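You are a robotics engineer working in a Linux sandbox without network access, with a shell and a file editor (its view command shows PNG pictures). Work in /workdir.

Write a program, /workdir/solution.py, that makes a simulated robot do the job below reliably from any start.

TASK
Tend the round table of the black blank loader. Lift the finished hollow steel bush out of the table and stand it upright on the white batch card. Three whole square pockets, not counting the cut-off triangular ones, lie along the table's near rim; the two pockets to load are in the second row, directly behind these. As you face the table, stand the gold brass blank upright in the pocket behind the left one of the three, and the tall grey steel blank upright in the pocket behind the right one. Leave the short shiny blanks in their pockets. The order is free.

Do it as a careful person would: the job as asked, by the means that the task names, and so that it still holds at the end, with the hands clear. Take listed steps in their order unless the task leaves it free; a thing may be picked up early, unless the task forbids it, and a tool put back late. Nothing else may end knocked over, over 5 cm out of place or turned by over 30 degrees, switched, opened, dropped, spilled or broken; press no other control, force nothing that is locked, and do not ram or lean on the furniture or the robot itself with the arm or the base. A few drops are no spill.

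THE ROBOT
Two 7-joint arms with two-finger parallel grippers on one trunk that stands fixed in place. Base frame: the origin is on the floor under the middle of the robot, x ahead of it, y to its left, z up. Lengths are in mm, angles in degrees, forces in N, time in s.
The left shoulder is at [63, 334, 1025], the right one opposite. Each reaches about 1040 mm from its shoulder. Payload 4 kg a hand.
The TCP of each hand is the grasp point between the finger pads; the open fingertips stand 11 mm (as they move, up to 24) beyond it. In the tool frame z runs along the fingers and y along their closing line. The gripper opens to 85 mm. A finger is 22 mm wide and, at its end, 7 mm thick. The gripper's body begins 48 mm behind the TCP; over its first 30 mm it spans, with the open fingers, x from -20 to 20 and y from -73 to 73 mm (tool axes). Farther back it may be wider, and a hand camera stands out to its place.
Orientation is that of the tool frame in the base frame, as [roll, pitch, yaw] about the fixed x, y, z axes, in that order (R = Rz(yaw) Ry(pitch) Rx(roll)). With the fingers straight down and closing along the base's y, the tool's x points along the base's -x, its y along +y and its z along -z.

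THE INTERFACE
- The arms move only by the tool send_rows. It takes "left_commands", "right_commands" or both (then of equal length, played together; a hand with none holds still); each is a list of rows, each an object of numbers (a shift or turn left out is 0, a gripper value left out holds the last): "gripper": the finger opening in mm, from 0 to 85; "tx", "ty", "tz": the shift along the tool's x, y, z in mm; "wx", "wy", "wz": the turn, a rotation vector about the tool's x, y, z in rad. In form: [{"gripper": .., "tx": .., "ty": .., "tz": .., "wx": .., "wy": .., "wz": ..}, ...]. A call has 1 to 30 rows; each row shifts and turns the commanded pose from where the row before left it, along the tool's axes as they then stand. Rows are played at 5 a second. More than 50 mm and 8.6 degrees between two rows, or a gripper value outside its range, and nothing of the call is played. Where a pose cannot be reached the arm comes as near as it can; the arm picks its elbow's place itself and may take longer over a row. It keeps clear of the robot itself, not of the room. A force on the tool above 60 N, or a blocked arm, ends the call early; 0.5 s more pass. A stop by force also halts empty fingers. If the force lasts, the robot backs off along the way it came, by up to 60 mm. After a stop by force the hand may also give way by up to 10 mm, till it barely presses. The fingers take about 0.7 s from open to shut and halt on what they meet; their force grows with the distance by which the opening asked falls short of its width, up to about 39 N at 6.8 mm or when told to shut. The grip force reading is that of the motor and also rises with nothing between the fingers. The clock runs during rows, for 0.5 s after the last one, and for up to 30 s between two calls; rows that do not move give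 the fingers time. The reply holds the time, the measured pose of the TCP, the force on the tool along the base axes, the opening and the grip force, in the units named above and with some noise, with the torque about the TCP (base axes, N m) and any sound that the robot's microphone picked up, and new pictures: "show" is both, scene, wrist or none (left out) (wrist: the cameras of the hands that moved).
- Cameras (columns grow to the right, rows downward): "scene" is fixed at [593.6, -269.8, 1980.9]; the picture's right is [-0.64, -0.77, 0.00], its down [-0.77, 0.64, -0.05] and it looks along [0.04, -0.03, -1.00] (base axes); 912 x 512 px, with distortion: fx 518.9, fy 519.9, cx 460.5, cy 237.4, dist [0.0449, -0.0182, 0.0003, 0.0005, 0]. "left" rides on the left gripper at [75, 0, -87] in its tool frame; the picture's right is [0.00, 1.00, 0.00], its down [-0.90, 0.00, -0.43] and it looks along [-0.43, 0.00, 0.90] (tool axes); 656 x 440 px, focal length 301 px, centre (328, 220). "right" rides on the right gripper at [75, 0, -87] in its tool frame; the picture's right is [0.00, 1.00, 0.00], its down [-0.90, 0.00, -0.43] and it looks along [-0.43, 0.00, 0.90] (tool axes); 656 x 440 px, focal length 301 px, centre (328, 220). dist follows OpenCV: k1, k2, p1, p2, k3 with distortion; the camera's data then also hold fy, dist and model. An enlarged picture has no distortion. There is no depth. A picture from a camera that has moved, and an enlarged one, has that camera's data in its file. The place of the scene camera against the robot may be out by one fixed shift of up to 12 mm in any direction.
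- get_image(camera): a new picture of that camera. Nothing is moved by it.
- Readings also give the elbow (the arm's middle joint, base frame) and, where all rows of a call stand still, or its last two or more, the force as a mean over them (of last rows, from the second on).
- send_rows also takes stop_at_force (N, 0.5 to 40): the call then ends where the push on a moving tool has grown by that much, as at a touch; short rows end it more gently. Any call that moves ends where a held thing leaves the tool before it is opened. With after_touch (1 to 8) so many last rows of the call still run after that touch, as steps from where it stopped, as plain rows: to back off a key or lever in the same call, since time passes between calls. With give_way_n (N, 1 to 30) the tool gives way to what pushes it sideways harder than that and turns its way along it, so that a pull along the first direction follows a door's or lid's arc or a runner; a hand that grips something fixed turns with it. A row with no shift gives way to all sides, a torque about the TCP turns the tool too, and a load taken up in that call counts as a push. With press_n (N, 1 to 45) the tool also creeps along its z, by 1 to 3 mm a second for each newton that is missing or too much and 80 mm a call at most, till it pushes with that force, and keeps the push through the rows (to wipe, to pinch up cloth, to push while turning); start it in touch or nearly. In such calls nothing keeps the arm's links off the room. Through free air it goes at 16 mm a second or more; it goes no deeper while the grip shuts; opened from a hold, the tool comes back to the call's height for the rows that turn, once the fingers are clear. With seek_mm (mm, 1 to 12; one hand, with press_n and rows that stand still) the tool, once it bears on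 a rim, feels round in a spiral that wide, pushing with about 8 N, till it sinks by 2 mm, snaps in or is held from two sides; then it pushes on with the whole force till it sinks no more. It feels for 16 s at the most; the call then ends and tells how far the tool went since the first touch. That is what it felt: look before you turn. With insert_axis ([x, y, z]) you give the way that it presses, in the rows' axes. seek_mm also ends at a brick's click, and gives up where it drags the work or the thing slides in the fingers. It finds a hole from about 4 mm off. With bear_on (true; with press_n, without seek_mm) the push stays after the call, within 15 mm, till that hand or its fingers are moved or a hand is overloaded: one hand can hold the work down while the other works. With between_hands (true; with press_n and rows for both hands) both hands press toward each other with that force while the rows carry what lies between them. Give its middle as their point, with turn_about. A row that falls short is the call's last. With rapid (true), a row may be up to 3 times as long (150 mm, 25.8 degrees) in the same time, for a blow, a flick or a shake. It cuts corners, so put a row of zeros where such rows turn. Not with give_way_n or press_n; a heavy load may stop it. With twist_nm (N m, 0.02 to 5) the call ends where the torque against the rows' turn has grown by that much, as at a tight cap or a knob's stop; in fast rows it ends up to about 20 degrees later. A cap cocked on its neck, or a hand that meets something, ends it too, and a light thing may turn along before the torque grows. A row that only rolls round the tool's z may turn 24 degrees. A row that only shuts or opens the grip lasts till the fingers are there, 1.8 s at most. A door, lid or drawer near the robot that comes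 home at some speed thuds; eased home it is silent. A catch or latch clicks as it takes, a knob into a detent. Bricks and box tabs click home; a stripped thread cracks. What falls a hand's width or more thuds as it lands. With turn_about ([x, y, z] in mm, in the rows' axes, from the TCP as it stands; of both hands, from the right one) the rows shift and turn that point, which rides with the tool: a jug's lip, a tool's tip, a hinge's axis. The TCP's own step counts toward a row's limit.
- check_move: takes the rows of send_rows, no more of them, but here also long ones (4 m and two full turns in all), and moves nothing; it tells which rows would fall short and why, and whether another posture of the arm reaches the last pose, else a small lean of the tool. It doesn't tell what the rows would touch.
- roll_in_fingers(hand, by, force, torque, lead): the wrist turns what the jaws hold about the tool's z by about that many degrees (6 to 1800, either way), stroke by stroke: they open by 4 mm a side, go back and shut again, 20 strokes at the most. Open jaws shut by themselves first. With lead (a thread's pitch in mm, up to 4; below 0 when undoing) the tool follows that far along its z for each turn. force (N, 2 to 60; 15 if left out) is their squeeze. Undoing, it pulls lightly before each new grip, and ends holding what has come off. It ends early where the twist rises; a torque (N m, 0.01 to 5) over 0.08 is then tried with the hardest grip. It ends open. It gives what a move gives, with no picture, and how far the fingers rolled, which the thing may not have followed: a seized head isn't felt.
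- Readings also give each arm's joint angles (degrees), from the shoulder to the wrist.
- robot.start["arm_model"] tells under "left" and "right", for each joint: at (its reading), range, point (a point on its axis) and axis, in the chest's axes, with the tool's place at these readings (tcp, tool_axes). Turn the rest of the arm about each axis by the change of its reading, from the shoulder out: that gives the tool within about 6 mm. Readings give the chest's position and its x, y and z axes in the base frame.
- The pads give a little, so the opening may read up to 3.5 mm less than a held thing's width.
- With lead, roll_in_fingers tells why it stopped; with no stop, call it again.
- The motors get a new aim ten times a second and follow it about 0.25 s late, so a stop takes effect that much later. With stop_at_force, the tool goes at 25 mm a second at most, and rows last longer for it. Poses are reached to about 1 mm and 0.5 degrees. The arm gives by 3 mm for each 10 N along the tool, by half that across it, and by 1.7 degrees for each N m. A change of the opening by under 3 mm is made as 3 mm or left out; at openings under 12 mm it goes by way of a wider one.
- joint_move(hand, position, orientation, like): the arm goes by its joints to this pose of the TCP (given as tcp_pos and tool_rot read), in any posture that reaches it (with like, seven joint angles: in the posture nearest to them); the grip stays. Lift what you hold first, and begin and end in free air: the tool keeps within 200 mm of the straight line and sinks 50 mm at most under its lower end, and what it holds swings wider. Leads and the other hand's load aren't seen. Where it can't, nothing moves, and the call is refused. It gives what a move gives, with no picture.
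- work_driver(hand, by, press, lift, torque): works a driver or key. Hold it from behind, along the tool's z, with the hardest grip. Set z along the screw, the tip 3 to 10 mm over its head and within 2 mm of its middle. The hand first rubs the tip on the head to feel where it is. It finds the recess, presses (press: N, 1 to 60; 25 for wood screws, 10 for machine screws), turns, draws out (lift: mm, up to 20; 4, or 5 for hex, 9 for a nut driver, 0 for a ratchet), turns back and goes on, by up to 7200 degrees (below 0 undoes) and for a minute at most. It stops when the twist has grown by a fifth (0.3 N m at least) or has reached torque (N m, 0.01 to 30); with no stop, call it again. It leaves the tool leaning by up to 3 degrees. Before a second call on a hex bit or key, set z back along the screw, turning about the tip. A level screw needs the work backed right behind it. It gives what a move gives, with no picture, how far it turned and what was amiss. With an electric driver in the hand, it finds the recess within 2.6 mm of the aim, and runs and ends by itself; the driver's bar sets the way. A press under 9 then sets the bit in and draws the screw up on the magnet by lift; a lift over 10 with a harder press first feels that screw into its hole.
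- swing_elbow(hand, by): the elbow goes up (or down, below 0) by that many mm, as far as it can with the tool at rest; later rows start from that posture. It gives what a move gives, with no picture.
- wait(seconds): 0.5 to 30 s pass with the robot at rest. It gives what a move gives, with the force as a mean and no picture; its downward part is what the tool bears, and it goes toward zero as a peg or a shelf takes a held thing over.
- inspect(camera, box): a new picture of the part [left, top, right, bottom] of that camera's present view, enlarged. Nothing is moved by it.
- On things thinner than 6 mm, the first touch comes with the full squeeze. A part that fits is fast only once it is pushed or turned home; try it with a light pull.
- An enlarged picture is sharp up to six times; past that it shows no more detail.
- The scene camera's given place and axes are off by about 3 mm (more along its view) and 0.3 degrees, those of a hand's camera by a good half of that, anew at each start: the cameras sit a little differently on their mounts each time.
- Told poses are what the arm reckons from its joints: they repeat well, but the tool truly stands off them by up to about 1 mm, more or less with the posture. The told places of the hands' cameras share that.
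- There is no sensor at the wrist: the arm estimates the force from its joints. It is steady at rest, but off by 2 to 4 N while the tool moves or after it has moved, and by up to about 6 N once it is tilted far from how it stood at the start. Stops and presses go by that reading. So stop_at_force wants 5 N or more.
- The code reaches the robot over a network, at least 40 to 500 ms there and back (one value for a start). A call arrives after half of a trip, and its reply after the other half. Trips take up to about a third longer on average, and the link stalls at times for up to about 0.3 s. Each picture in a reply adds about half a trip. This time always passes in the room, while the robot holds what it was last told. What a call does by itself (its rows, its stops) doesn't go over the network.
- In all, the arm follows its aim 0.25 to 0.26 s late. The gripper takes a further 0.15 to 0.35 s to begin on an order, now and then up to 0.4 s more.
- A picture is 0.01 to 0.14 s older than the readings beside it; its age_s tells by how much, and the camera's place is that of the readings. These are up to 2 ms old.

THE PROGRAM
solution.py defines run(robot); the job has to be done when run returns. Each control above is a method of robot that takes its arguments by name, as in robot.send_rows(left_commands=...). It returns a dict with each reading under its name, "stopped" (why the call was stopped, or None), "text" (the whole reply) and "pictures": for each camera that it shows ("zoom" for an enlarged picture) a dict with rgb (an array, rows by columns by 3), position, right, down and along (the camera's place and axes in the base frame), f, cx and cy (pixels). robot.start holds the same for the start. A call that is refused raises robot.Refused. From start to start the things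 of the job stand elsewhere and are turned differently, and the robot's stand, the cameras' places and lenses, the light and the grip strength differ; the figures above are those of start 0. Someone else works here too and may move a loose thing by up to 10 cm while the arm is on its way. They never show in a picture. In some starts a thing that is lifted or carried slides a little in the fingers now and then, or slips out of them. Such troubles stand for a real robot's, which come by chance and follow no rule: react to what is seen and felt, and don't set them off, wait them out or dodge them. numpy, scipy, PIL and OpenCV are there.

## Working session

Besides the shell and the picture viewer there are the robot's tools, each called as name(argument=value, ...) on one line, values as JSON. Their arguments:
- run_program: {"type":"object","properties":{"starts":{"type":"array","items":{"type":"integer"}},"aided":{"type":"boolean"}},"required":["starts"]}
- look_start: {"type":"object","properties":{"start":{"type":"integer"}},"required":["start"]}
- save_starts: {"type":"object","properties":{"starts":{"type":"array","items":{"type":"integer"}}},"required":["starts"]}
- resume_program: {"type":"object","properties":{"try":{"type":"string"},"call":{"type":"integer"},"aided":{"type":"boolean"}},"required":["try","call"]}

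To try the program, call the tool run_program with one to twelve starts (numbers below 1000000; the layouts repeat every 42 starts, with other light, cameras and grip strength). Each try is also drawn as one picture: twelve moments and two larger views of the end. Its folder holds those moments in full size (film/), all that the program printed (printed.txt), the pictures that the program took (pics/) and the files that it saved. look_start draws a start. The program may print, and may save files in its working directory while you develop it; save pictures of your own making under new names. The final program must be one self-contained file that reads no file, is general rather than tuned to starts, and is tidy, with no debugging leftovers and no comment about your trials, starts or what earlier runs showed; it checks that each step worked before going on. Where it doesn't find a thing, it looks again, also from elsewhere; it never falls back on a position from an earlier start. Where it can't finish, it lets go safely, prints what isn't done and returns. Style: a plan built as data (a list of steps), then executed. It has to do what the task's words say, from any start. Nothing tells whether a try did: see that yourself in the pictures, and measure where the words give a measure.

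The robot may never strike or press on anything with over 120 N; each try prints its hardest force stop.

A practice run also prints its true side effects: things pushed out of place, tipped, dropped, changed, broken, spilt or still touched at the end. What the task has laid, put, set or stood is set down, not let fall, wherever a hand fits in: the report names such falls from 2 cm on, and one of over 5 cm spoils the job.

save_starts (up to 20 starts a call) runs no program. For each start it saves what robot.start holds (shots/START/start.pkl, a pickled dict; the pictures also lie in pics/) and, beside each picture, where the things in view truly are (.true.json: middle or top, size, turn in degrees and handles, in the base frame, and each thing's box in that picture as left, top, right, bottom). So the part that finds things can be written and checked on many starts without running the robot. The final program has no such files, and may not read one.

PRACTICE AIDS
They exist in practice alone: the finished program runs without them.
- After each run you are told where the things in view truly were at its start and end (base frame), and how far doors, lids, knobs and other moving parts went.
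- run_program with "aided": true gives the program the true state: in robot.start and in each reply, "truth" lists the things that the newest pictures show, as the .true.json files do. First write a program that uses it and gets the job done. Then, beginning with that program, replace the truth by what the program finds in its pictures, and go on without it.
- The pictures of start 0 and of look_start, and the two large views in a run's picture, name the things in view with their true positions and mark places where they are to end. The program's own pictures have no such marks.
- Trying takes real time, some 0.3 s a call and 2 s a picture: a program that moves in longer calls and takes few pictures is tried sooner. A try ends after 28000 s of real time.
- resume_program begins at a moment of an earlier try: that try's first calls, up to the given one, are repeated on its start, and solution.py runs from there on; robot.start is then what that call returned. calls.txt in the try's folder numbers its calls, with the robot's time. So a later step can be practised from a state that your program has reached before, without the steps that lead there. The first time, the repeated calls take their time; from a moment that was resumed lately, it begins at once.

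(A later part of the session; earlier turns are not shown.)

```bash
cd /workdir && ls && cat mk.sh && wc -l src/*.py && cat src/1_head.py src/2_vision.py
```

```text
a1.py
a2.py
base.py
ed.py
ev.py
g1.py
g2.py
g3.py
lg.py
lg.sh
mk.sh
pics
runs
sh.py
shots
sol.py
solution.py
sq.py
src
start0
t1.py
t2.py
t3.py
th.py
tl.py
u.py
v
cd /workdir; cat src/[1-4]*.py > sol.py; if [ "$1" = final ]; then cp sol.py solution.py; else cat sol.py src/9_dev.py $1 > solution.py; fi
  116 src/1_head.py
  301 src/2_vision.py
  291 src/3_plan.py
  472 src/4_job.py
   66 src/9_dev.py
 1246 total
"""Tend the blank loader: the bush goes onto the batch card, two blanks go into their pockets.

Lengths are in mm and angles in degrees. Once the loader is found, everything is reckoned in the
loader frame: its origin is on the floor of the middle pocket of the second row, x points level
into the loader, y to the left and z up. A part's pose is its foot, with z along its axis.
"""
from collections import namedtuple
from contextlib import suppress
from functools import lru_cache
from itertools import product

import cv2
import numpy as np
from scipy.ndimage import map_coordinates
from scipy.spatial.transform import Rotation

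Part = namedtuple("Part", "name radius height bore flange gold")
STEEL = Part("steel blank", 20.0, 60.0, 0.0, 20.0, False)
BRASS = Part("brass blank", 15.0, 80.0, 0.0, 15.0, True)
BUSH = Part("bush", 16.0, 40.0, 10.3, 19.5, False)
CHAMFER = 0.8

# The loader's build. The round table slopes toward the robot; a grid plate with a pin on each
# crossing stands over its floor. A level ledge runs in front of it, a curved guard round its sides.
POCKET_HEIGHT = 916.0
SLOPE = 15.0
PITCH, POCKET_HALF = 92.0, 29.0
PLATE_TOP, PIN_TOP, PIN_RADIUS = 18.0, 34.0, 7.0
RIM_CENTRE, RIM_OUTER, RIM_INNER = 414.0, 576.0, 531.0
LEDGE_TOP, LEDGE_FRONT, LEDGE_RIGHT, LEDGE_LEFT = -96.0, -255.0, -668.0, 859.0
GUARD_CENTRE, GUARD_RADIUS = 464.0, 686.0
POSTS, POST_RADIUS = ((-132.0, 338.0), (-5.0, -490.0)), 16.0
CARD_HALF, CARD_THICKNESS = np.array([63.5, 38.0]), 2.0
UP = np.array([0.0, 0.0, 1.0])


# ---------------------------------------------------------------- geometry

def unit(vectors):
    return vectors / np.maximum(np.linalg.norm(vectors, axis=-1, keepdims=True), 1e-9)


def turn(axes, degrees):
    return Rotation.from_euler(axes, degrees, degrees=True).as_matrix()


def frame(origin=(0.0, 0.0, 0.0), axes=np.eye(3)):
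    pose = np.eye(4)
    pose[:3, :3], pose[:3, 3] = axes, origin
    return pose


def apply(pose, points):
    return np.asarray(points, float) @ pose[:3, :3].T + pose[:3, 3]


def inverse(pose):
    return frame(-pose[:3, :3].T @ pose[:3, 3], pose[:3, :3].T)


def angle_between(a, b):
    return np.degrees(np.arccos(np.clip(np.sum(unit(a) * unit(b), axis=-1), -1.0, 1.0)))


def standing(foot, axis=UP):
    """The pose at this foot whose z is tipped the shortest way onto the axis."""
    tip = unit(np.cross(UP, axis)) * np.radians(angle_between(UP, axis))
    return frame(foot, Rotation.from_rotvec(tip).as_matrix())


def rotation_from(a, b):
    return Rotation.from_matrix(a[:3, :3].T @ b[:3, :3]).as_rotvec()


def blend(a, b, share):
    return frame(a[:3, 3] + share * (b - a)[:3, 3],
                 a[:3, :3] @ Rotation.from_rotvec(share * rotation_from(a, b)).as_matrix())


def apart(a, b, distance, angle):
    """How far two poses are apart, in units of the given distance or angle, whichever makes more."""
    return max(np.linalg.norm((b - a)[:3, 3]) / distance, np.degrees(np.linalg.norm(rotation_from(a, b))) / angle)


def between(a, b, distance, angle):
    """Evenly spaced poses from just after a up to b."""
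    count = max(1, int(np.ceil(apart(a, b, distance, angle))))
    return [blend(a, b, (index + 1) / count) for index in range(count)]


def lattice(*ranges):
    return np.stack(np.meshgrid(*ranges, indexing="ij"), -1).reshape(-1, len(ranges)).astype(float)


TABLE = frame(axes=turn("y", -SLOPE))
TABLE_UP = TABLE[:3, 2]


def on_table(points):
    """Loader coordinates as table coordinates: uphill, left, and height over the pockets' floor."""
    return np.asarray(points) @ TABLE[:3, :3]


def rim_distance(table_points):
    return np.hypot(table_points[..., 0] - RIM_CENTRE, table_points[..., 1])


def guard_distance(points):
    return np.hypot(points[..., 0] - GUARD_CENTRE, points[..., 1])


def off_grid(values):
    """Offset from the nearest pocket's middle."""
    return values - PITCH * np.round(values / PITCH)


# ---------------------------------------------------------------- vision

class View:
    """A picture with its camera, prepared for matching outlines whatever the light."""

    def __init__(self, picture, from_base, hidden=()):
        self.position = apply(from_base, picture["position"])
        self.axes = from_base[:3, :3] @ np.stack([picture[key] for key in ("right", "down", "along")], 1)
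        self.focal, self.centre = picture["f"], np.array([picture["cx"], picture["cy"]]) - 0.5
        self.colour = cv2.GaussianBlur(np.log(np.asarray(picture["rgb"], np.float32) + 20.0), (0, 0), 1.0)
        self.open = np.ones(self.colour.shape[:2], np.uint8)
        for corners in hidden:
            pixels, depth = self.project(corners)
            if depth.min() > 5.0:
                cv2.fillConvexPoly(self.open, cv2.convexHull(pixels.astype(np.int32)), 0)
        self.light = self.colour.mean(2)
        self.yellow = self.colour[..., :2].mean(2) - self.colour[..., 2]
        self.glare = self.colour[..., :2].min(2) > np.log(262.0)
        layers = np.dstack([self.light, 0.5 * self.yellow])
        gx, gy = (cv2.Scharr(layers, cv2.CV_32F, *order) / 32.0 for order in ((1, 0), (0, 1)))
        energy = (gx * gx + gy * gy).sum(2)
        scale = cv2.dilate(energy, np.ones((5, 5))) + 12.0 * np.percentile(energy, 25) + 1e-5
        # Each edge as a vector at twice its normal's angle, so that its sign plays no part.
        self.edges = np.dstack([(gx * gx - gy * gy).sum(2), (2 * gx * gy).sum(2)]) / scale[..., None]
        self.wide_edges = 1.6 * cv2.GaussianBlur(self.edges, (0, 0), 1.8)

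    def project(self, points):
        local = (points - self.position) @ self.axes
        return self.centre + self.focal * local[..., :2] / np.maximum(local[..., 2:], 1.0), local[..., 2]

    def read(self, image, points):
        """The image's values at these points, and whether they are in sight."""
        pixels, depth = self.project(points)
        cells = np.rint(np.clip(pixels, 0, np.array(self.open.shape[::-1]) - 1)).astype(int)
        inside = (np.abs(cells - pixels).max(-1) < 0.6) & (depth > 1.0)
        return image[cells[..., 1], cells[..., 0]], inside & (self.open[cells[..., 1], cells[..., 0]] > 0)

    def agreement(self, points, tangents, wide=False, offset=0.0):
        """For each point of an outline, from -1 to 1: whether an edge runs along it there."""
        pixels = self.project(points)[0]
        along = unit(self.project(points + 0.1 * tangents)[0] - pixels)
        edge, seen = self.read(self.wide_edges, points)
        if not wide:
            cells = [pixels[..., 1] + offset * along[..., 0], pixels[..., 0] - offset * along[..., 1]]
            edge = np.stack([map_coordinates(self.edges[..., k], cells, order=1) for k in (0, 1)], -1)
        aligned = (edge[..., 0] * (along[..., 1] ** 2 - along[..., 0] ** 2)
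                   - edge[..., 1] * 2 * along[..., 0] * along[..., 1])
        return aligned * seen, np.linalg.norm(edge, axis=-1), seen

    def match(self, points, tangents, weights, wide=False):
        """A smooth score to fit outlines by."""
        return (self.agreement(points, tangents, wide)[0] * weights).sum(-1) / np.sum(weights, -1)

    def support(self, points, tangents, weights):
        """A strict score to believe outlines by: the share in sight that has a well-aligned edge."""
        found = False
        for offset in (-1.5, -0.5, 0.5, 1.5):
            aligned, strength, seen = self.agreement(points, tangents, offset=offset)
            found = found | ((aligned > 0.2) & (aligned > 0.9 * strength))
        return (found * weights).sum(-1) / np.maximum((seen * weights).sum(-1), 0.75 * np.sum(weights, -1))


def in_batches(score, guesses):
    return np.concatenate([score(guesses[i:i + 1000]) for i in range(0, len(guesses), 1000)])


def peaks(guesses, scores, spacing, count):
    """The best guesses, each at least the spacing from the better ones."""
    chosen = []
    while len(chosen) < count and len(guesses):
        chosen.append(guesses[np.argmax(scores)])
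        distinct = (np.abs(guesses - chosen[-1]) > spacing).any(1)
        guesses, scores = guesses[distinct], scores[distinct]
    return chosen


def climb(score, guess, steps):
    """Pattern search for the nearest summit of a score; a step of 0 keeps that parameter."""
    moves = lattice(*[(0.0, -step, step) if step else (0.0,) for step in steps])
    size = 1.0
    for _ in range(40):
        scores = score(guess + size * moves)
        best = np.argmax(scores)
        guess = guess + size * moves[best]
        size *= 0.5 if best == 0 else 1.0
        if size < 0.1:
            break
    return scores[best], guess


def best_of(results):
    return max(results, key=lambda result: result[0], default=(0.0, None))


def table_outline():
    """Points and tangents of the near rim and of the pockets that it leaves whole or cuts off."""
    marks = []
    for row, column, side, shift in product(range(-1, 2), range(-3, 4), (-POCKET_HALF, POCKET_HALF), (-16, 0, 16)):
        marks.append((row * PITCH + side, column * PITCH + shift, PLATE_TOP, 0, 1, 0))
        marks.append((row * PITCH + shift, column * PITCH + side, PLATE_TOP, 1, 0, 0))
    marks = [mark for mark in marks if rim_distance(np.array(mark)) < RIM_INNER - 3]
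    for arc in np.radians(np.linspace(-36, 36, 110)):
        marks.append((RIM_CENTRE - RIM_OUTER * np.cos(arc), RIM_OUTER * np.sin(arc), PLATE_TOP,
                      np.sin(arc), np.cos(arc), 0))
    marks = np.array(marks)
    return apply(TABLE, marks[:, :3]), apply(TABLE, marks[:, 3:])


def turned_about_z(points, degrees):
    """The points once for each of the angles."""
    cos, sin = np.cos(np.radians(degrees))[:, None], np.sin(np.radians(degrees))[:, None]
    x, y, z = points.T
    return np.stack([cos * x - sin * y, sin * x + cos * y, z + 0 * cos], -1)


def find_loader(view, guess=None):
    """Score and (x, y, yaw) of the loader in a base-frame view; the rim tells the pockets apart."""
    points, tangents = table_outline()

    def score(places, wide=False, every=1):
        origins = np.c_[places[:, :2], np.full(len(places), POCKET_HEIGHT)]
        return view.match(origins[:, None] + turned_about_z(points[::every], places[:, 2]),
                          turned_about_z(tangents[::every], places[:, 2]), np.ones(len(points[::every])), wide)

    guesses = [guess]
    if guess is None:
        x, y = view.position[:2]
        places = lattice(x + np.arange(150, 520, 7), y + np.arange(-280, 281, 7), np.arange(-12, 13, 2))
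        guesses = peaks(places, in_batches(lambda batch: score(batch, True, 3), places), (30, 30, 5), 8)
    guesses = [climb(lambda batch: score(batch, True), place, (3, 3, 1))[1] for place in guesses]
    return best_of(climb(score, place, (1, 1, 0.2)) for place in guesses)


def part_outline(part, middles, axes, eye):
    """Points, tangents and weights of the edges that the eye sees of a part in each of these poses."""
    height = np.sum((eye - middles) * axes, -1, keepdims=True)
    outward = eye - middles - height * axes
    toward, across = unit(outward)[:, None], np.cross(axes, unit(outward))[:, None]
    limb = np.arccos(np.minimum(part.radius / np.maximum(np.linalg.norm(outward, axis=-1), 1e-6), 1.0))[:, None]
    middles, axes, half = middles[:, None], axes[:, None], part.height / 2
    pieces = []

    def ring(radius, level, count, near_side, weight):
        arcs = np.linspace(-np.pi, np.pi, count, endpoint=False)
        cos, sin = np.cos(arcs)[:, None], np.sin(arcs)[:, None]
        seen = (height * np.sign(level) > half) | (near_side & (np.abs(arcs) < limb))
        pieces.append((middles + level * axes + radius * (cos * toward + sin * across),
                       cos * across - sin * toward, weight * seen))

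    ring(part.radius - CHAMFER, half, 32, True, 0.8)
    ring(part.radius, half - CHAMFER, 16, True, 0.6)
    ring(part.flange - CHAMFER / 2, CHAMFER / 2 - half, 32, True, np.where(height < -half, 1.0, 0.6))
    if part.bore:
        ring(part.bore, half, 20, False, 1.0)
        ring(part.bore, -half, 20, False, 1.0)
    side_on = np.linalg.norm(outward, axis=-1) / np.linalg.norm(eye - middles[:, 0], axis=-1)
    levels = np.linspace(-0.8 * half, 0.8 * half, 8)[:, None]
    for sign in (-1, 1):
        points = middles + levels * axes + part.radius * (np.cos(limb)[..., None] * toward
                                                          + sign * np.sin(limb)[..., None] * across)
        weight = side_on[:, None] * (limb > 0) * np.full(len(levels), 0.4 * part.height / part.radius)
        pieces.append((points, np.broadcast_to(axes, points.shape), weight))
    return [np.concatenate(piece, 1) for piece in zip(*pieces)]


def has_colour(view, part, middles, axes):
    """How much of a part in each of these poses has the part's hue; glare may be of any hue."""
    points = middles[:, None] + axes[:, None] * part.height * np.array([-0.3, 0.0, 0.25, 0.5])[:, None]
    yellow, seen = view.read(view.yellow, points)
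    fits = np.maximum((yellow > 0.25) == part.gold, 0.6 * view.read(view.glare, points)[0])
    return (fits * seen).sum(1) / np.maximum(seen.sum(1), 1)


def part_score(view, part, middles, axes, wide=False):
    outline = part_outline(part, middles, axes, view.position)
    return view.match(*outline, wide) * np.minimum(1.0, 1.5 * has_colour(view, part, middles, axes))


def part_support(view, part, middles, axes):
    outline = part_outline(part, middles, axes, view.position)
    return view.support(*outline) * np.minimum(1.0, 1.5 * has_colour(view, part, middles, axes))


Rest = namedtuple("Rest", "surface lying")
SURFACES = {"ledge": frame((0, 0, LEDGE_TOP)), "pocket": TABLE, "plate": TABLE @ frame((0, 0, PLATE_TOP))}
UPRIGHT = tuple(Rest(surface, False) for surface in SURFACES)
FALLEN = (Rest("ledge", True), Rest("plate", True))


def resting(part, rest, places):
    """Middles and axes of a part that rests in this way at these (x, y, heading) of the surface."""
    surface, heading = SURFACES[rest.surface], np.radians(places[:, 2])
    axes = np.c_[np.cos(heading), np.sin(heading), 0 * heading] if rest.lying else np.tile(UP, (len(places), 1))
    level = (part.radius + part.flange) / 2 if rest.lying else part.height / 2
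    return apply(surface, np.c_[places[:, :2], np.full(len(places), level)]), axes @ surface[:3, :3].T


def can_rest(part, rest, places):
    if rest.surface == "ledge":
        between_posts = (places[:, 1] < POSTS[0][1]) & (places[:, 1] > POSTS[1][1])
        return ((places[:, 0] > LEDGE_FRONT) & (places[:, 1] > LEDGE_RIGHT) & (places[:, 1] < LEDGE_LEFT)
                & (guard_distance(places) > np.where(between_posts, GUARD_RADIUS - 80, GUARD_RADIUS + 10)))
    if rest.surface == "plate":
        over_pocket = np.abs(off_grid(places[:, :2])).max(1) < POCKET_HALF - 4
        return (rim_distance(places) < RIM_OUTER) & (rest.lying | ~over_pocket | (rim_distance(places) > RIM_INNER))
    return ((np.abs(off_grid(places[:, :2])).max(1) < POCKET_HALF - part.radius + 5)
            & (rim_distance(places) < RIM_INNER - part.radius + 5))


def find_part(view, part, rests, near, reach):
    """Scores and poses of the best matches for a part within reach of a point."""
    results = []
    step = np.clip(np.linalg.norm(view.position - near) * 2.4 / view.focal, 1.2, 4.0)
    for rest in rests:
        def score(places, wide=False, rest=rest):
            return part_score(view, part, *resting(part, rest, places), wide)

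        x, y, _ = apply(inverse(SURFACES[rest.surface]), near)
        pace = step * (1.4 if rest.lying else 1.0)
        places = lattice(np.arange(max(x - reach, LEDGE_FRONT), min(x + reach, 1.5 * PITCH), pace),
                         np.arange(y - reach, y + reach, pace), [0.0])
        places = places[can_rest(part, rest, places)]
        places = places[has_colour(view, part, *resting(part, rest, places)) > 0.2]
        if rest.lying:
            headings = np.arange(0, 360 if part.bore else 180, 10)
            places = (places[:, None] + lattice([0], [0], headings)).reshape(-1, 3)
        if not len(places):
            continue
        for place in peaks(places, in_batches(lambda batch: score(batch, True), places), (6, 6, 25), 5):
            value, place = climb(score, place, (pace / 2, pace / 2, 4 * rest.lying))
            middles, axes = resting(part, rest, place[None])
            value = (value + 2 * part_support(view, part, middles, axes)[0]) / 3
            results.append((value, standing(middles[0] - axes[0] * part.height / 2, axes[0])))
    return results


def find_held(view, part, held, can_swing=True):
    """Score and pose of a part that was last at the given pose, in a tool-frame view.

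    Between flat pads it slides along its axis most readily; it may also shift, and swing about the closing line.
    """
    closing = np.array([0.0, 1.0, 0.0])
    top, at_pads = apply(held, (0, 0, part.height)), inverse(held)[2, 3]
    sight = unit(top - view.position)
    ways = np.array([sight, np.cross(sight, closing), closing])
    usual = part_outline(part, middle_of(part, held)[None], held[None, :3, 2], view.position)[2].sum()

    def poses(moves):
        """A move is the top's shift along the three ways, and a swing about the top."""
        axes = turn("y", moves[:, 3:]) @ held[:3, 2]
        return top + moves[:, :3] @ ways - axes * part.height / 2, axes

    def score(moves, wide=False):
        middles, axes = poses(moves)
        points, tangents, weights = part_outline(part, middles, axes, view.position)
        slip = apply(inverse(held), middles + axes * (at_pads - part.height / 2)) - (0, 0, at_pads)
        doubt = np.tanh(np.abs(np.c_[slip, moves[:, 3]]) / 4.0) @ (0.04, 0.04, 0.03, 0.08)
        return (view.match(points, tangents, weights, wide) - 0.1) * weights.sum(1) / usual - doubt

    reach = (np.arange(-12, part.height * 0.7, 2.0), np.arange(-16, 17.0), [0]) if can_swing else (
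        np.arange(-6, 7.0, 1.5), np.arange(-8, 8.1, 0.7), np.arange(-4.2, 4.3, 0.7))
    shifts = lattice(*reach) @ np.array([-held[:3, 2], held[:3, 0], closing]) @ np.linalg.inv(ways)
    moves = np.c_[shifts, np.zeros(len(shifts))]
    guesses = [np.zeros(4)] + peaks(moves, in_batches(lambda batch: score(batch, True), moves), (3, 2, 2, 1), 5)
    for guess in guesses[1:3] if can_swing else ():
        swings = guess + lattice([0], [0], [0], np.arange(-60, 61, 2))
        guesses += peaks(swings, score(swings, True), (1, 1, 1, 8), 2)
    _, move = best_of(climb(score, guess, (2.0, 0.5, 0.4, 2.0 * can_swing)) for guess in guesses)
    middles, axes = poses(move[None])
    return (view.support(*part_outline(part, middles, axes, view.position))[0],
            frame(middles[0] - axes[0] * part.height / 2, turn("y", move[3]) @ held[:3, :3]))


def find_card(view):
    """Score and pose of the white card, from the step in brightness along its border."""
    marks = [(x, side * CARD_HALF[1], 0, 0, side, 0) for x in np.linspace(-58, 58, 12) for side in (-1, 1)]
    marks += [(side * CARD_HALF[0], y, 0, side, 0, 0) for y in np.linspace(-33, 33, 8) for side in (-1, 1)]
    border, outward = np.split(np.array(marks, float), 2, axis=1)
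    level = LEDGE_TOP + CARD_THICKNESS

    def score(places, width):
        origins = np.c_[places[:, :2], np.full(len(places), level)][:, None]
        inner, inner_seen = view.read(view.light, origins + turned_about_z(border - width * outward, places[:, 2]))
        outer, outer_seen = view.read(view.light, origins + turned_about_z(border + width * outward, places[:, 2]))
        return (np.tanh((inner - outer) / 0.4) * (inner_seen & outer_seen)).mean(1)

    spots = lattice(np.arange(LEDGE_FRONT + 10, 100, 6), np.arange(LEDGE_RIGHT, LEDGE_LEFT, 6), [level])
    spots = spots[can_rest(BUSH, UPRIGHT[0], spots)]
    light, seen = view.read(view.light, spots[:, None] + lattice((-25, 0, 25), (-25, 0, 25), [0]))
    if not seen.any():
        return 0.0, None
    spots = spots[((light > np.median(light[seen]) + 0.35) & seen).sum(1) >= 3]
    places = (spots[:, None] * (1, 1, 0) + lattice([0], [0], np.arange(0, 180, 9))).reshape(-1, 3)
    if not len(places):
        return 0.0, None
    guesses = peaks(places, in_batches(lambda batch: score(batch, 7), places), (20, 20, 20), 4)
    value, place = best_of(climb(lambda batch: (score(batch, 2) + score(batch, 5)) / 2, guess, (3, 3, 3))
                           for guess in guesses)
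    return value, frame((place[0], place[1], level), turn("z", place[2]))
```

```bash
cd /workdir && cat src/3_plan.py
```

```text
# ---------------------------------------------------------------- planning

SHOULDERS = {"left": (60.0, 333.0, 1025.0), "right": (60.0, -333.0, 1025.0)}
UPPER_ARM, FOREARM, WRIST_TO_TCP = 421.0, 314.0, 310.0
LANE = -203.0           # parts travel along this line of the ledge
CLEARANCE = 2.0         # least room round the hand
STAND_OFF = 80.0        # how far back along its fingers the hand waits and looks
SPINS = np.arange(-180.0, 180.0, 5.0)

# A stage is a straight stretch of a part's way; it ends with a look at the part in the fingers.
Stage = namedtuple("Stage", "poses pace touch")
Transfer = namedtuple("Transfer", "cost held stages reach")
# How an arm reaches out: with its wrist bent "up" from the forearm or "down".
Reach = namedtuple("Reach", "side shoulder wrist")


def opening(part):
    return 2 * part.radius + 20.0


def hand_boxes(gap):
    """The hand as boxes in the tool frame: ranges of x, y and z, and how finely to sample them."""
    tip = np.sqrt(57.2 ** 2 - (gap / 2 - 5.2) ** 2) - 32.3
    finger = [(11, 0, 8, 0, 16, 8), (11, 0, 15, 16, 38, 11), (19, 2, 32, 38, 72, 13)]
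    boxes = [((-half, half), (side * (gap / 2 + inner), side * (gap / 2 + outer)), (tip - back, tip - front), grain)
             for side in (-1, 1) for half, inner, outer, front, back, grain in finger]
    return boxes + [((-20, 20), (-70, 70), (-100, -48), 14), ((-38, 38), (-22, 22), (-200, -85), 26),
                    ((-22, 22), (-38, 38), (-200, -85), 26), ((-60, -38), (-22, 22), (-122, -80), 15),
                    ((60, 98), (-23, 23), (-118, -78), 24), ((38, 78), (-46, 46), (-180, -125), 30),
                    ((-45, 45), (-45, 45), (-355, -200), 32)]


@lru_cache(None)
def hand_points(gap):
    return np.concatenate([lattice(*[np.linspace(a, b, int(np.ceil(abs(b - a) / grain)) + 1) for a, b in spans])
                           for *spans, grain in hand_boxes(gap)])


def distance_to_part(points, part, pose, radius):
    local = apply(inverse(pose), points)
    return np.maximum(np.hypot(local[..., 0], local[..., 1]) - radius,
                      np.abs(local[..., 2] - part.height / 2) - part.height / 2)


def room_at(points, others):
    """Room from points to the loader and to other parts, with allowances for all but the flat faces."""
    x, y, z = np.moveaxis(points, -1, 0)
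    table = on_table(points)
    from_pin = off_grid(table[..., :2] + PITCH / 2)
    has_pin = (table[..., 0] > -PITCH) & (rim_distance(table[..., :2] - from_pin) < RIM_OUTER - 18)
    pin = np.maximum(table[..., 2] - PIN_TOP, np.hypot(from_pin[..., 0], from_pin[..., 1]) - PIN_RADIUS - 3) - 1
    rooms = [np.maximum(z - LEDGE_TOP, LEDGE_FRONT - 5 - x),
             np.maximum(table[..., 2] - PLATE_TOP, rim_distance(table) - RIM_OUTER - 5),
             np.where(has_pin, pin, np.inf),
             np.where((y > POSTS[0][1]) | (y < POSTS[1][1]), GUARD_RADIUS, np.inf)]
    rooms[-1] = np.abs(guard_distance(points) - rooms[-1]) - 14
    rooms += [np.hypot(x - post_x, y - post_y) - POST_RADIUS - 10 for post_x, post_y in POSTS]
    rooms += [distance_to_part(points, part, pose, part.flange) - 5 for part, pose in others.items()]
    return np.minimum.reduce(rooms)


def hand_room(tools, gap, others):
    tools = np.asarray(tools)
    points = hand_points(round(gap)) @ tools[:, :3, :3].transpose(0, 2, 1) + tools[:, None, :3, 3]
    return room_at(points, others).min(1)


def forearms(tools, shoulder):
    """With the elbow at its highest: the wrists, the forearms' directions, and the level normals to their left."""
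    wrists = tools[:, :3, 3] - WRIST_TO_TCP * tools[:, :3, 2]
    span, out = np.linalg.norm(wrists - shoulder, axis=1, keepdims=True), unit(wrists - shoulder)
    left = unit(np.cross(UP, out))
    drop = np.arccos(np.clip((FOREARM ** 2 + span ** 2 - UPPER_ARM ** 2) / (2 * FOREARM * span), -1, 1))
    return wrists, out * np.cos(drop) - np.cross(out, left) * np.sin(drop), left


def strain(tools, reach):
    """How near each tool pose takes the arm to its joints' limits or to a straight wrist; infinite beyond them."""
    def bearing(vectors, zero, quarter):
        return np.degrees(np.arctan2(np.sum(vectors * quarter, 1), np.sum(vectors * zero, 1)))

    wrists, forearm, left = forearms(tools, reach.shoulder)
    span, pointing = np.linalg.norm(wrists - reach.shoulder, axis=1), tools[:, :3, 2]
    hinge = unit(np.cross(forearm, pointing)) * (1 if reach.wrist == "down" else -1)
    bend, twist = angle_between(forearm, pointing), bearing(hinge, left, np.cross(forearm, left))
    roll = (bearing(-tools[:, :3, 1], hinge, np.cross(pointing, hinge)) + twist + 180) % 360 - 180 - twist
    cost = (np.exp((300 - span) / 20) + np.exp((span - 660) / 25) + np.exp((bend - 95) / 8) + np.exp((15 - bend) / 8)
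            + (twist / 120) ** 4 + (roll / 130) ** 4 + np.sum(pointing * left, 1) ** 2 / 2)
    possible = ((span > 262) & (span < 680) & (bend < 108) & (np.abs(twist) < 160) & (np.abs(roll) < 162)
                & (wrists[:, 0] > reach.shoulder[0] + 120))
    return np.where(possible, cost, np.inf)


def backed_off(tool, distance):
    return tool @ frame((0, 0, -distance))


def over_table(pose):
    table = on_table(pose[:3, 3])
    return rim_distance(table) < RIM_OUTER + 10 and table[2] > -10


def in_pocket(pose):
    return over_table(pose) and on_table(pose[:3, 3])[2] < PLATE_TOP - 4


def has_fallen(pose):
    return angle_between(pose[:3, 2], TABLE_UP if over_table(pose) else UP) > 20


def middle_of(part, pose):
    return apply(pose, (0, 0, part.height / 2))


def off_card(card, point):
    return np.max(np.abs(apply(inverse(card), point)[:2]) - CARD_HALF)


def table_pose(uphill, left, height):
    return TABLE @ frame((uphill, left, height))


def rim_middle(left):
    return RIM_CENTRE - np.sqrt(((RIM_OUTER + RIM_INNER) / 2) ** 2 - left ** 2)


def way_up(part, start):
    """Stages that free a part from where it rests, and turn it upright if it lies."""
    if has_fallen(start):
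        middle = middle_of(part, start) + (0, 0, part.height / 2 + 5 + (20 if over_table(start) else 0))
        to_foot = frame((0, 0, -part.height / 2))
        raised = frame(middle, start[:3, :3])
        return [Stage([raised @ to_foot], 8, None),
                Stage([pose @ to_foot for pose in between(raised, frame(middle), 20, 8)], 15, None)]
    if not in_pocket(start):
        return []
    foot = on_table(start[:3, 3])
    centre = foot[:2] - off_grid(foot[:2])
    centre[0] += max(0.0, rim_distance(centre) + POCKET_HALF - RIM_INNER) / 2
    # A flange may reach under the plate, so the part goes to the pocket's middle first.
    return [Stage([table_pose(*foot[:2], 2), table_pose(*centre, 3)], 3, None),
            Stage([table_pose(*centre, PLATE_TOP + 8)], 5, 14)]


def way_along_ledge(part, start, end, others, card):
    """Stages along the lane: low over the ledge, over anything in the way, short near the card."""
    corners = [start, end]
    sense = np.sign(end[1] - start[1])
    slants = [abs(point[0] - LANE) for point in corners]
    if abs(end[1] - start[1]) > sum(slants):
        corners[1:1] = [(LANE, start[1] + sense * slants[0]), (LANE, end[1] - sense * slants[1])]
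    corners = np.array(corners)
    run = np.r_[0, np.cumsum(np.linalg.norm(np.diff(corners, axis=0), axis=1))]
    marks = np.linspace(0, run[-1], int(np.ceil(run[-1] / 20)) + 1)
    spots = np.c_[np.interp(marks, run, corners[:, 0]), np.interp(marks, run, corners[:, 1]),
                  np.full(len(marks), LEDGE_TOP + (9 if part.bore else 13))]
    for other, pose in others.items():
        middle = middle_of(other, pose)
        extent = other.height / 2 if has_fallen(pose) else other.flange
        distance = np.linalg.norm(spots[:, :2] - middle[:2], axis=1)
        close = distance < min(extent + part.flange + 20, distance[0] - 2, distance[-1] - 2)
        if close.any() and not over_table(pose):
            close = np.convolve(close, np.ones(3))[1:-1] > 0
            spots[close, 2] = np.maximum(spots[close, 2], 2 * middle[2] - LEDGE_TOP + 15)
    stages, poses = [], []
    for index, spot in enumerate(spots):
        poses.append(frame(spot))
        limit = 1 if off_card(card, spot) < part.flange + 10 else 5
        if index in (0, len(spots) - 1) or len(poses) >= limit:
            stages.append(Stage(poses, 21 if index else 12, None))
            poses = []
    return stages


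def way(part, start, goal, others, card):
    """The stages from where a part is to just over its goal. On the table it goes between the pins."""
    stages = way_up(part, start)
    here = stages[-1].poses[-1] if stages else start
    (uphill, left, height), (goal_uphill, goal_left, _) = on_table(here[:3, 3]), on_table(goal[:3, 3])
    skim, spot = PLATE_TOP + 8, here[:2, 3]
    column = left - off_grid(left)
    leaves = not (over_table(goal) and abs(column - goal_left) < PITCH / 2)
    if over_table(here):
        if not in_pocket(start):
            stages.append(Stage([table_pose(uphill, side, max(height, skim)) for side in (left, column)], 6, None))
        if leaves:
            rim = table_pose(rim_middle(column), column, skim)
            stages += [Stage([pose], 15, None) for pose in between(stages[-1].poses[-1], rim, 70, 90)]
            spot = np.array([LANE, column])
            stages.append(Stage([frame((*spot, rim[2, 3])), frame((*spot, LEDGE_TOP + 25))], 20, None))
    if leaves or not over_table(here):
        stages += way_along_ledge(part, spot, (LANE, goal_left) if over_table(goal) else goal[:2, 3], others, card)
        if not over_table(goal):
            return stages
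        uphill = rim_middle(goal_left)
        rim = table_pose(uphill, goal_left, PLATE_TOP + 22)
        stages.append(Stage([frame((LANE, goal_left, rim[2, 3] - 8)), rim], 22, None))
        uphill += 10
    entry, above = table_pose(uphill, goal_left, skim), table_pose(goal_uphill, goal_left, skim)
    first, *rest = between(entry, above, 45, 90)
    return stages + [Stage([entry, first], 14, None)] + [Stage([pose], 14, None) for pose in rest]


def choose_spins(part, held, start, stages, goal, reach, others, holding=None):
    """Turn each pose of a way about the part's axis so that the hand is clear and the arm at ease."""
    dense, last = [], start
    for stage in stages:
        dense.append([])
        for pose in stage.poses:
            dense[-1] += between(last, pose, 45, 15)
            last = pose
    poses = [start] + sum(dense, []) + [goal]
    spins = np.array([frame(axes=turn("z", spin)) for spin in SPINS])
    change = np.abs((SPINS[:, None] - SPINS + 180) % 360 - 180)
    totals, sources = np.zeros(len(SPINS)), []
    for index, pose in enumerate(poses):
        at_rest = index == len(poses) - 1 or (index == 0 and holding is None)
        most = 0 if index in (0, len(poses) - 1) or (index == 1 and holding is None) else 20
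        options = totals + np.where(change <= most, (change / 12) ** 2, np.inf)
        sources.append(options.argmin(1))
        tools = pose @ spins @ inverse(held)
        totals = options.min(1) + strain(tools, reach) * (3 if at_rest else 10 / len(poses))
        if index == 0 and holding is not None:
            totals += (angle_between(tools[:, :3, 1], holding[:3, 1]) / 6) ** 2
            continue
        live = np.flatnonzero(totals < totals.min() + 25)
        if not len(live):
            return None
        room = np.full(len(SPINS), -1.0)
        room[live] = (np.min([hand_room(backed_off(tools[live], back), opening(part), others)
                              for back in (0, 12, 25, 50, STAND_OFF)], 0)
                      if at_rest else hand_room(tools[live], 2 * part.radius, others))
        totals += np.where(room >= CLEARANCE, 2 * np.exp(-np.abs(room) / 5), np.inf)
    if not np.isfinite(totals.min()):
        return None
    chosen = [totals.argmin()]
    for source in sources[:0:-1]:
        chosen.append(source[chosen[-1]])
    spun = iter([pose @ spins[index] for pose, index in zip(poses, chosen[::-1])])
    first = Stage([next(spun)], 5, None)
    middle = [stage._replace(poses=[next(spun) for _ in group]) for stage, group in zip(stages, dense)]
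    return Transfer(totals.min(), held, [first] + middle + [Stage([next(spun)], 3, None)], reach)


def grips(part, start, goal):
    """Ways to hold a part, the surest first: as deep as the fingertips' room allows, the camera on top."""
    def held(lean, height, set_back):
        tool = frame((-set_back, 0, height), turn("y", -lean) @ np.diag([1.0, -1.0, -1.0]))
        return inverse(tool)

    if has_fallen(start):
        for leans in ((75, 60), (88, 45)):
            yield [held(lean, part.height * 0.6, 24 * np.sin(np.radians(lean)) + 11 * np.cos(np.radians(lean))
                        + 5 - part.radius) for lean in leans]
        return
    floor = PLATE_TOP if in_pocket(start) or in_pocket(goal) else part.height / 8
    for leans, extra in (((56, 63), 3), ((35, 48, 60), 7), ((15, 30, 45, 60), 15)):
        heights = [floor + extra + 24 * np.cos(np.radians(lean)) + 11 * np.sin(np.radians(lean)) for lean in leans]
        yield [held(lean, height, 6) for lean, height in zip(leans, heights) if height < part.height + 12]


def plan_transfer(part, start, goal, shoulder, side, others, card):
    """The best grip and way to bring a part to its goal with one hand, or None."""
    starts = [start]
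    if has_fallen(start) and not part.bore:
        starts.append(standing(apply(start, (0, 0, part.height)), -start[:3, 2]))
    for rank, group in enumerate(grips(part, start, goal)):
        wrists = ("up", "down") if rank or has_fallen(start) else ("up",)
        plans = [choose_spins(part, held, pose, way(part, pose, goal, others, card), goal,
                              Reach(side, shoulder, wrist), others)
                 for pose, held, wrist in product(starts, group, wrists)]
        if any(plans):
            return min(filter(None, plans), key=lambda plan: plan.cost)
    return None


def free_way(start, end, gap, others):
    """Poses by which an empty hand gets from start to end with the most room."""
    def raised(pose, x, z):
        return frame((min(pose[0, 3], x), pose[1, 3], max(pose[2, 3], z)), pose[:3, :3])

    def room(corners):
        poses = [pose for a, b in zip([start] + corners, corners) for pose in between(a, b, 20, 8)]
        from_ends = [min(np.linalg.norm((pose - stop)[:3, 3]) for stop in (start, end)) for pose in poses]
        return min(0.0, np.min(hand_room(poses, gap, others) - np.minimum(0.3 * np.array(from_ends), 25)))

    ways = [[end]] + [[raised(start, x, z), raised(end, x, z), end] for z in (40, 110) for x in (0, -240, -310)]
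    ways.append([raised(start, 500, 110), raised(start, -310, 110), raised(end, -310, 110), raised(end, 500, 110), end])
    return max(ways, key=room)
```

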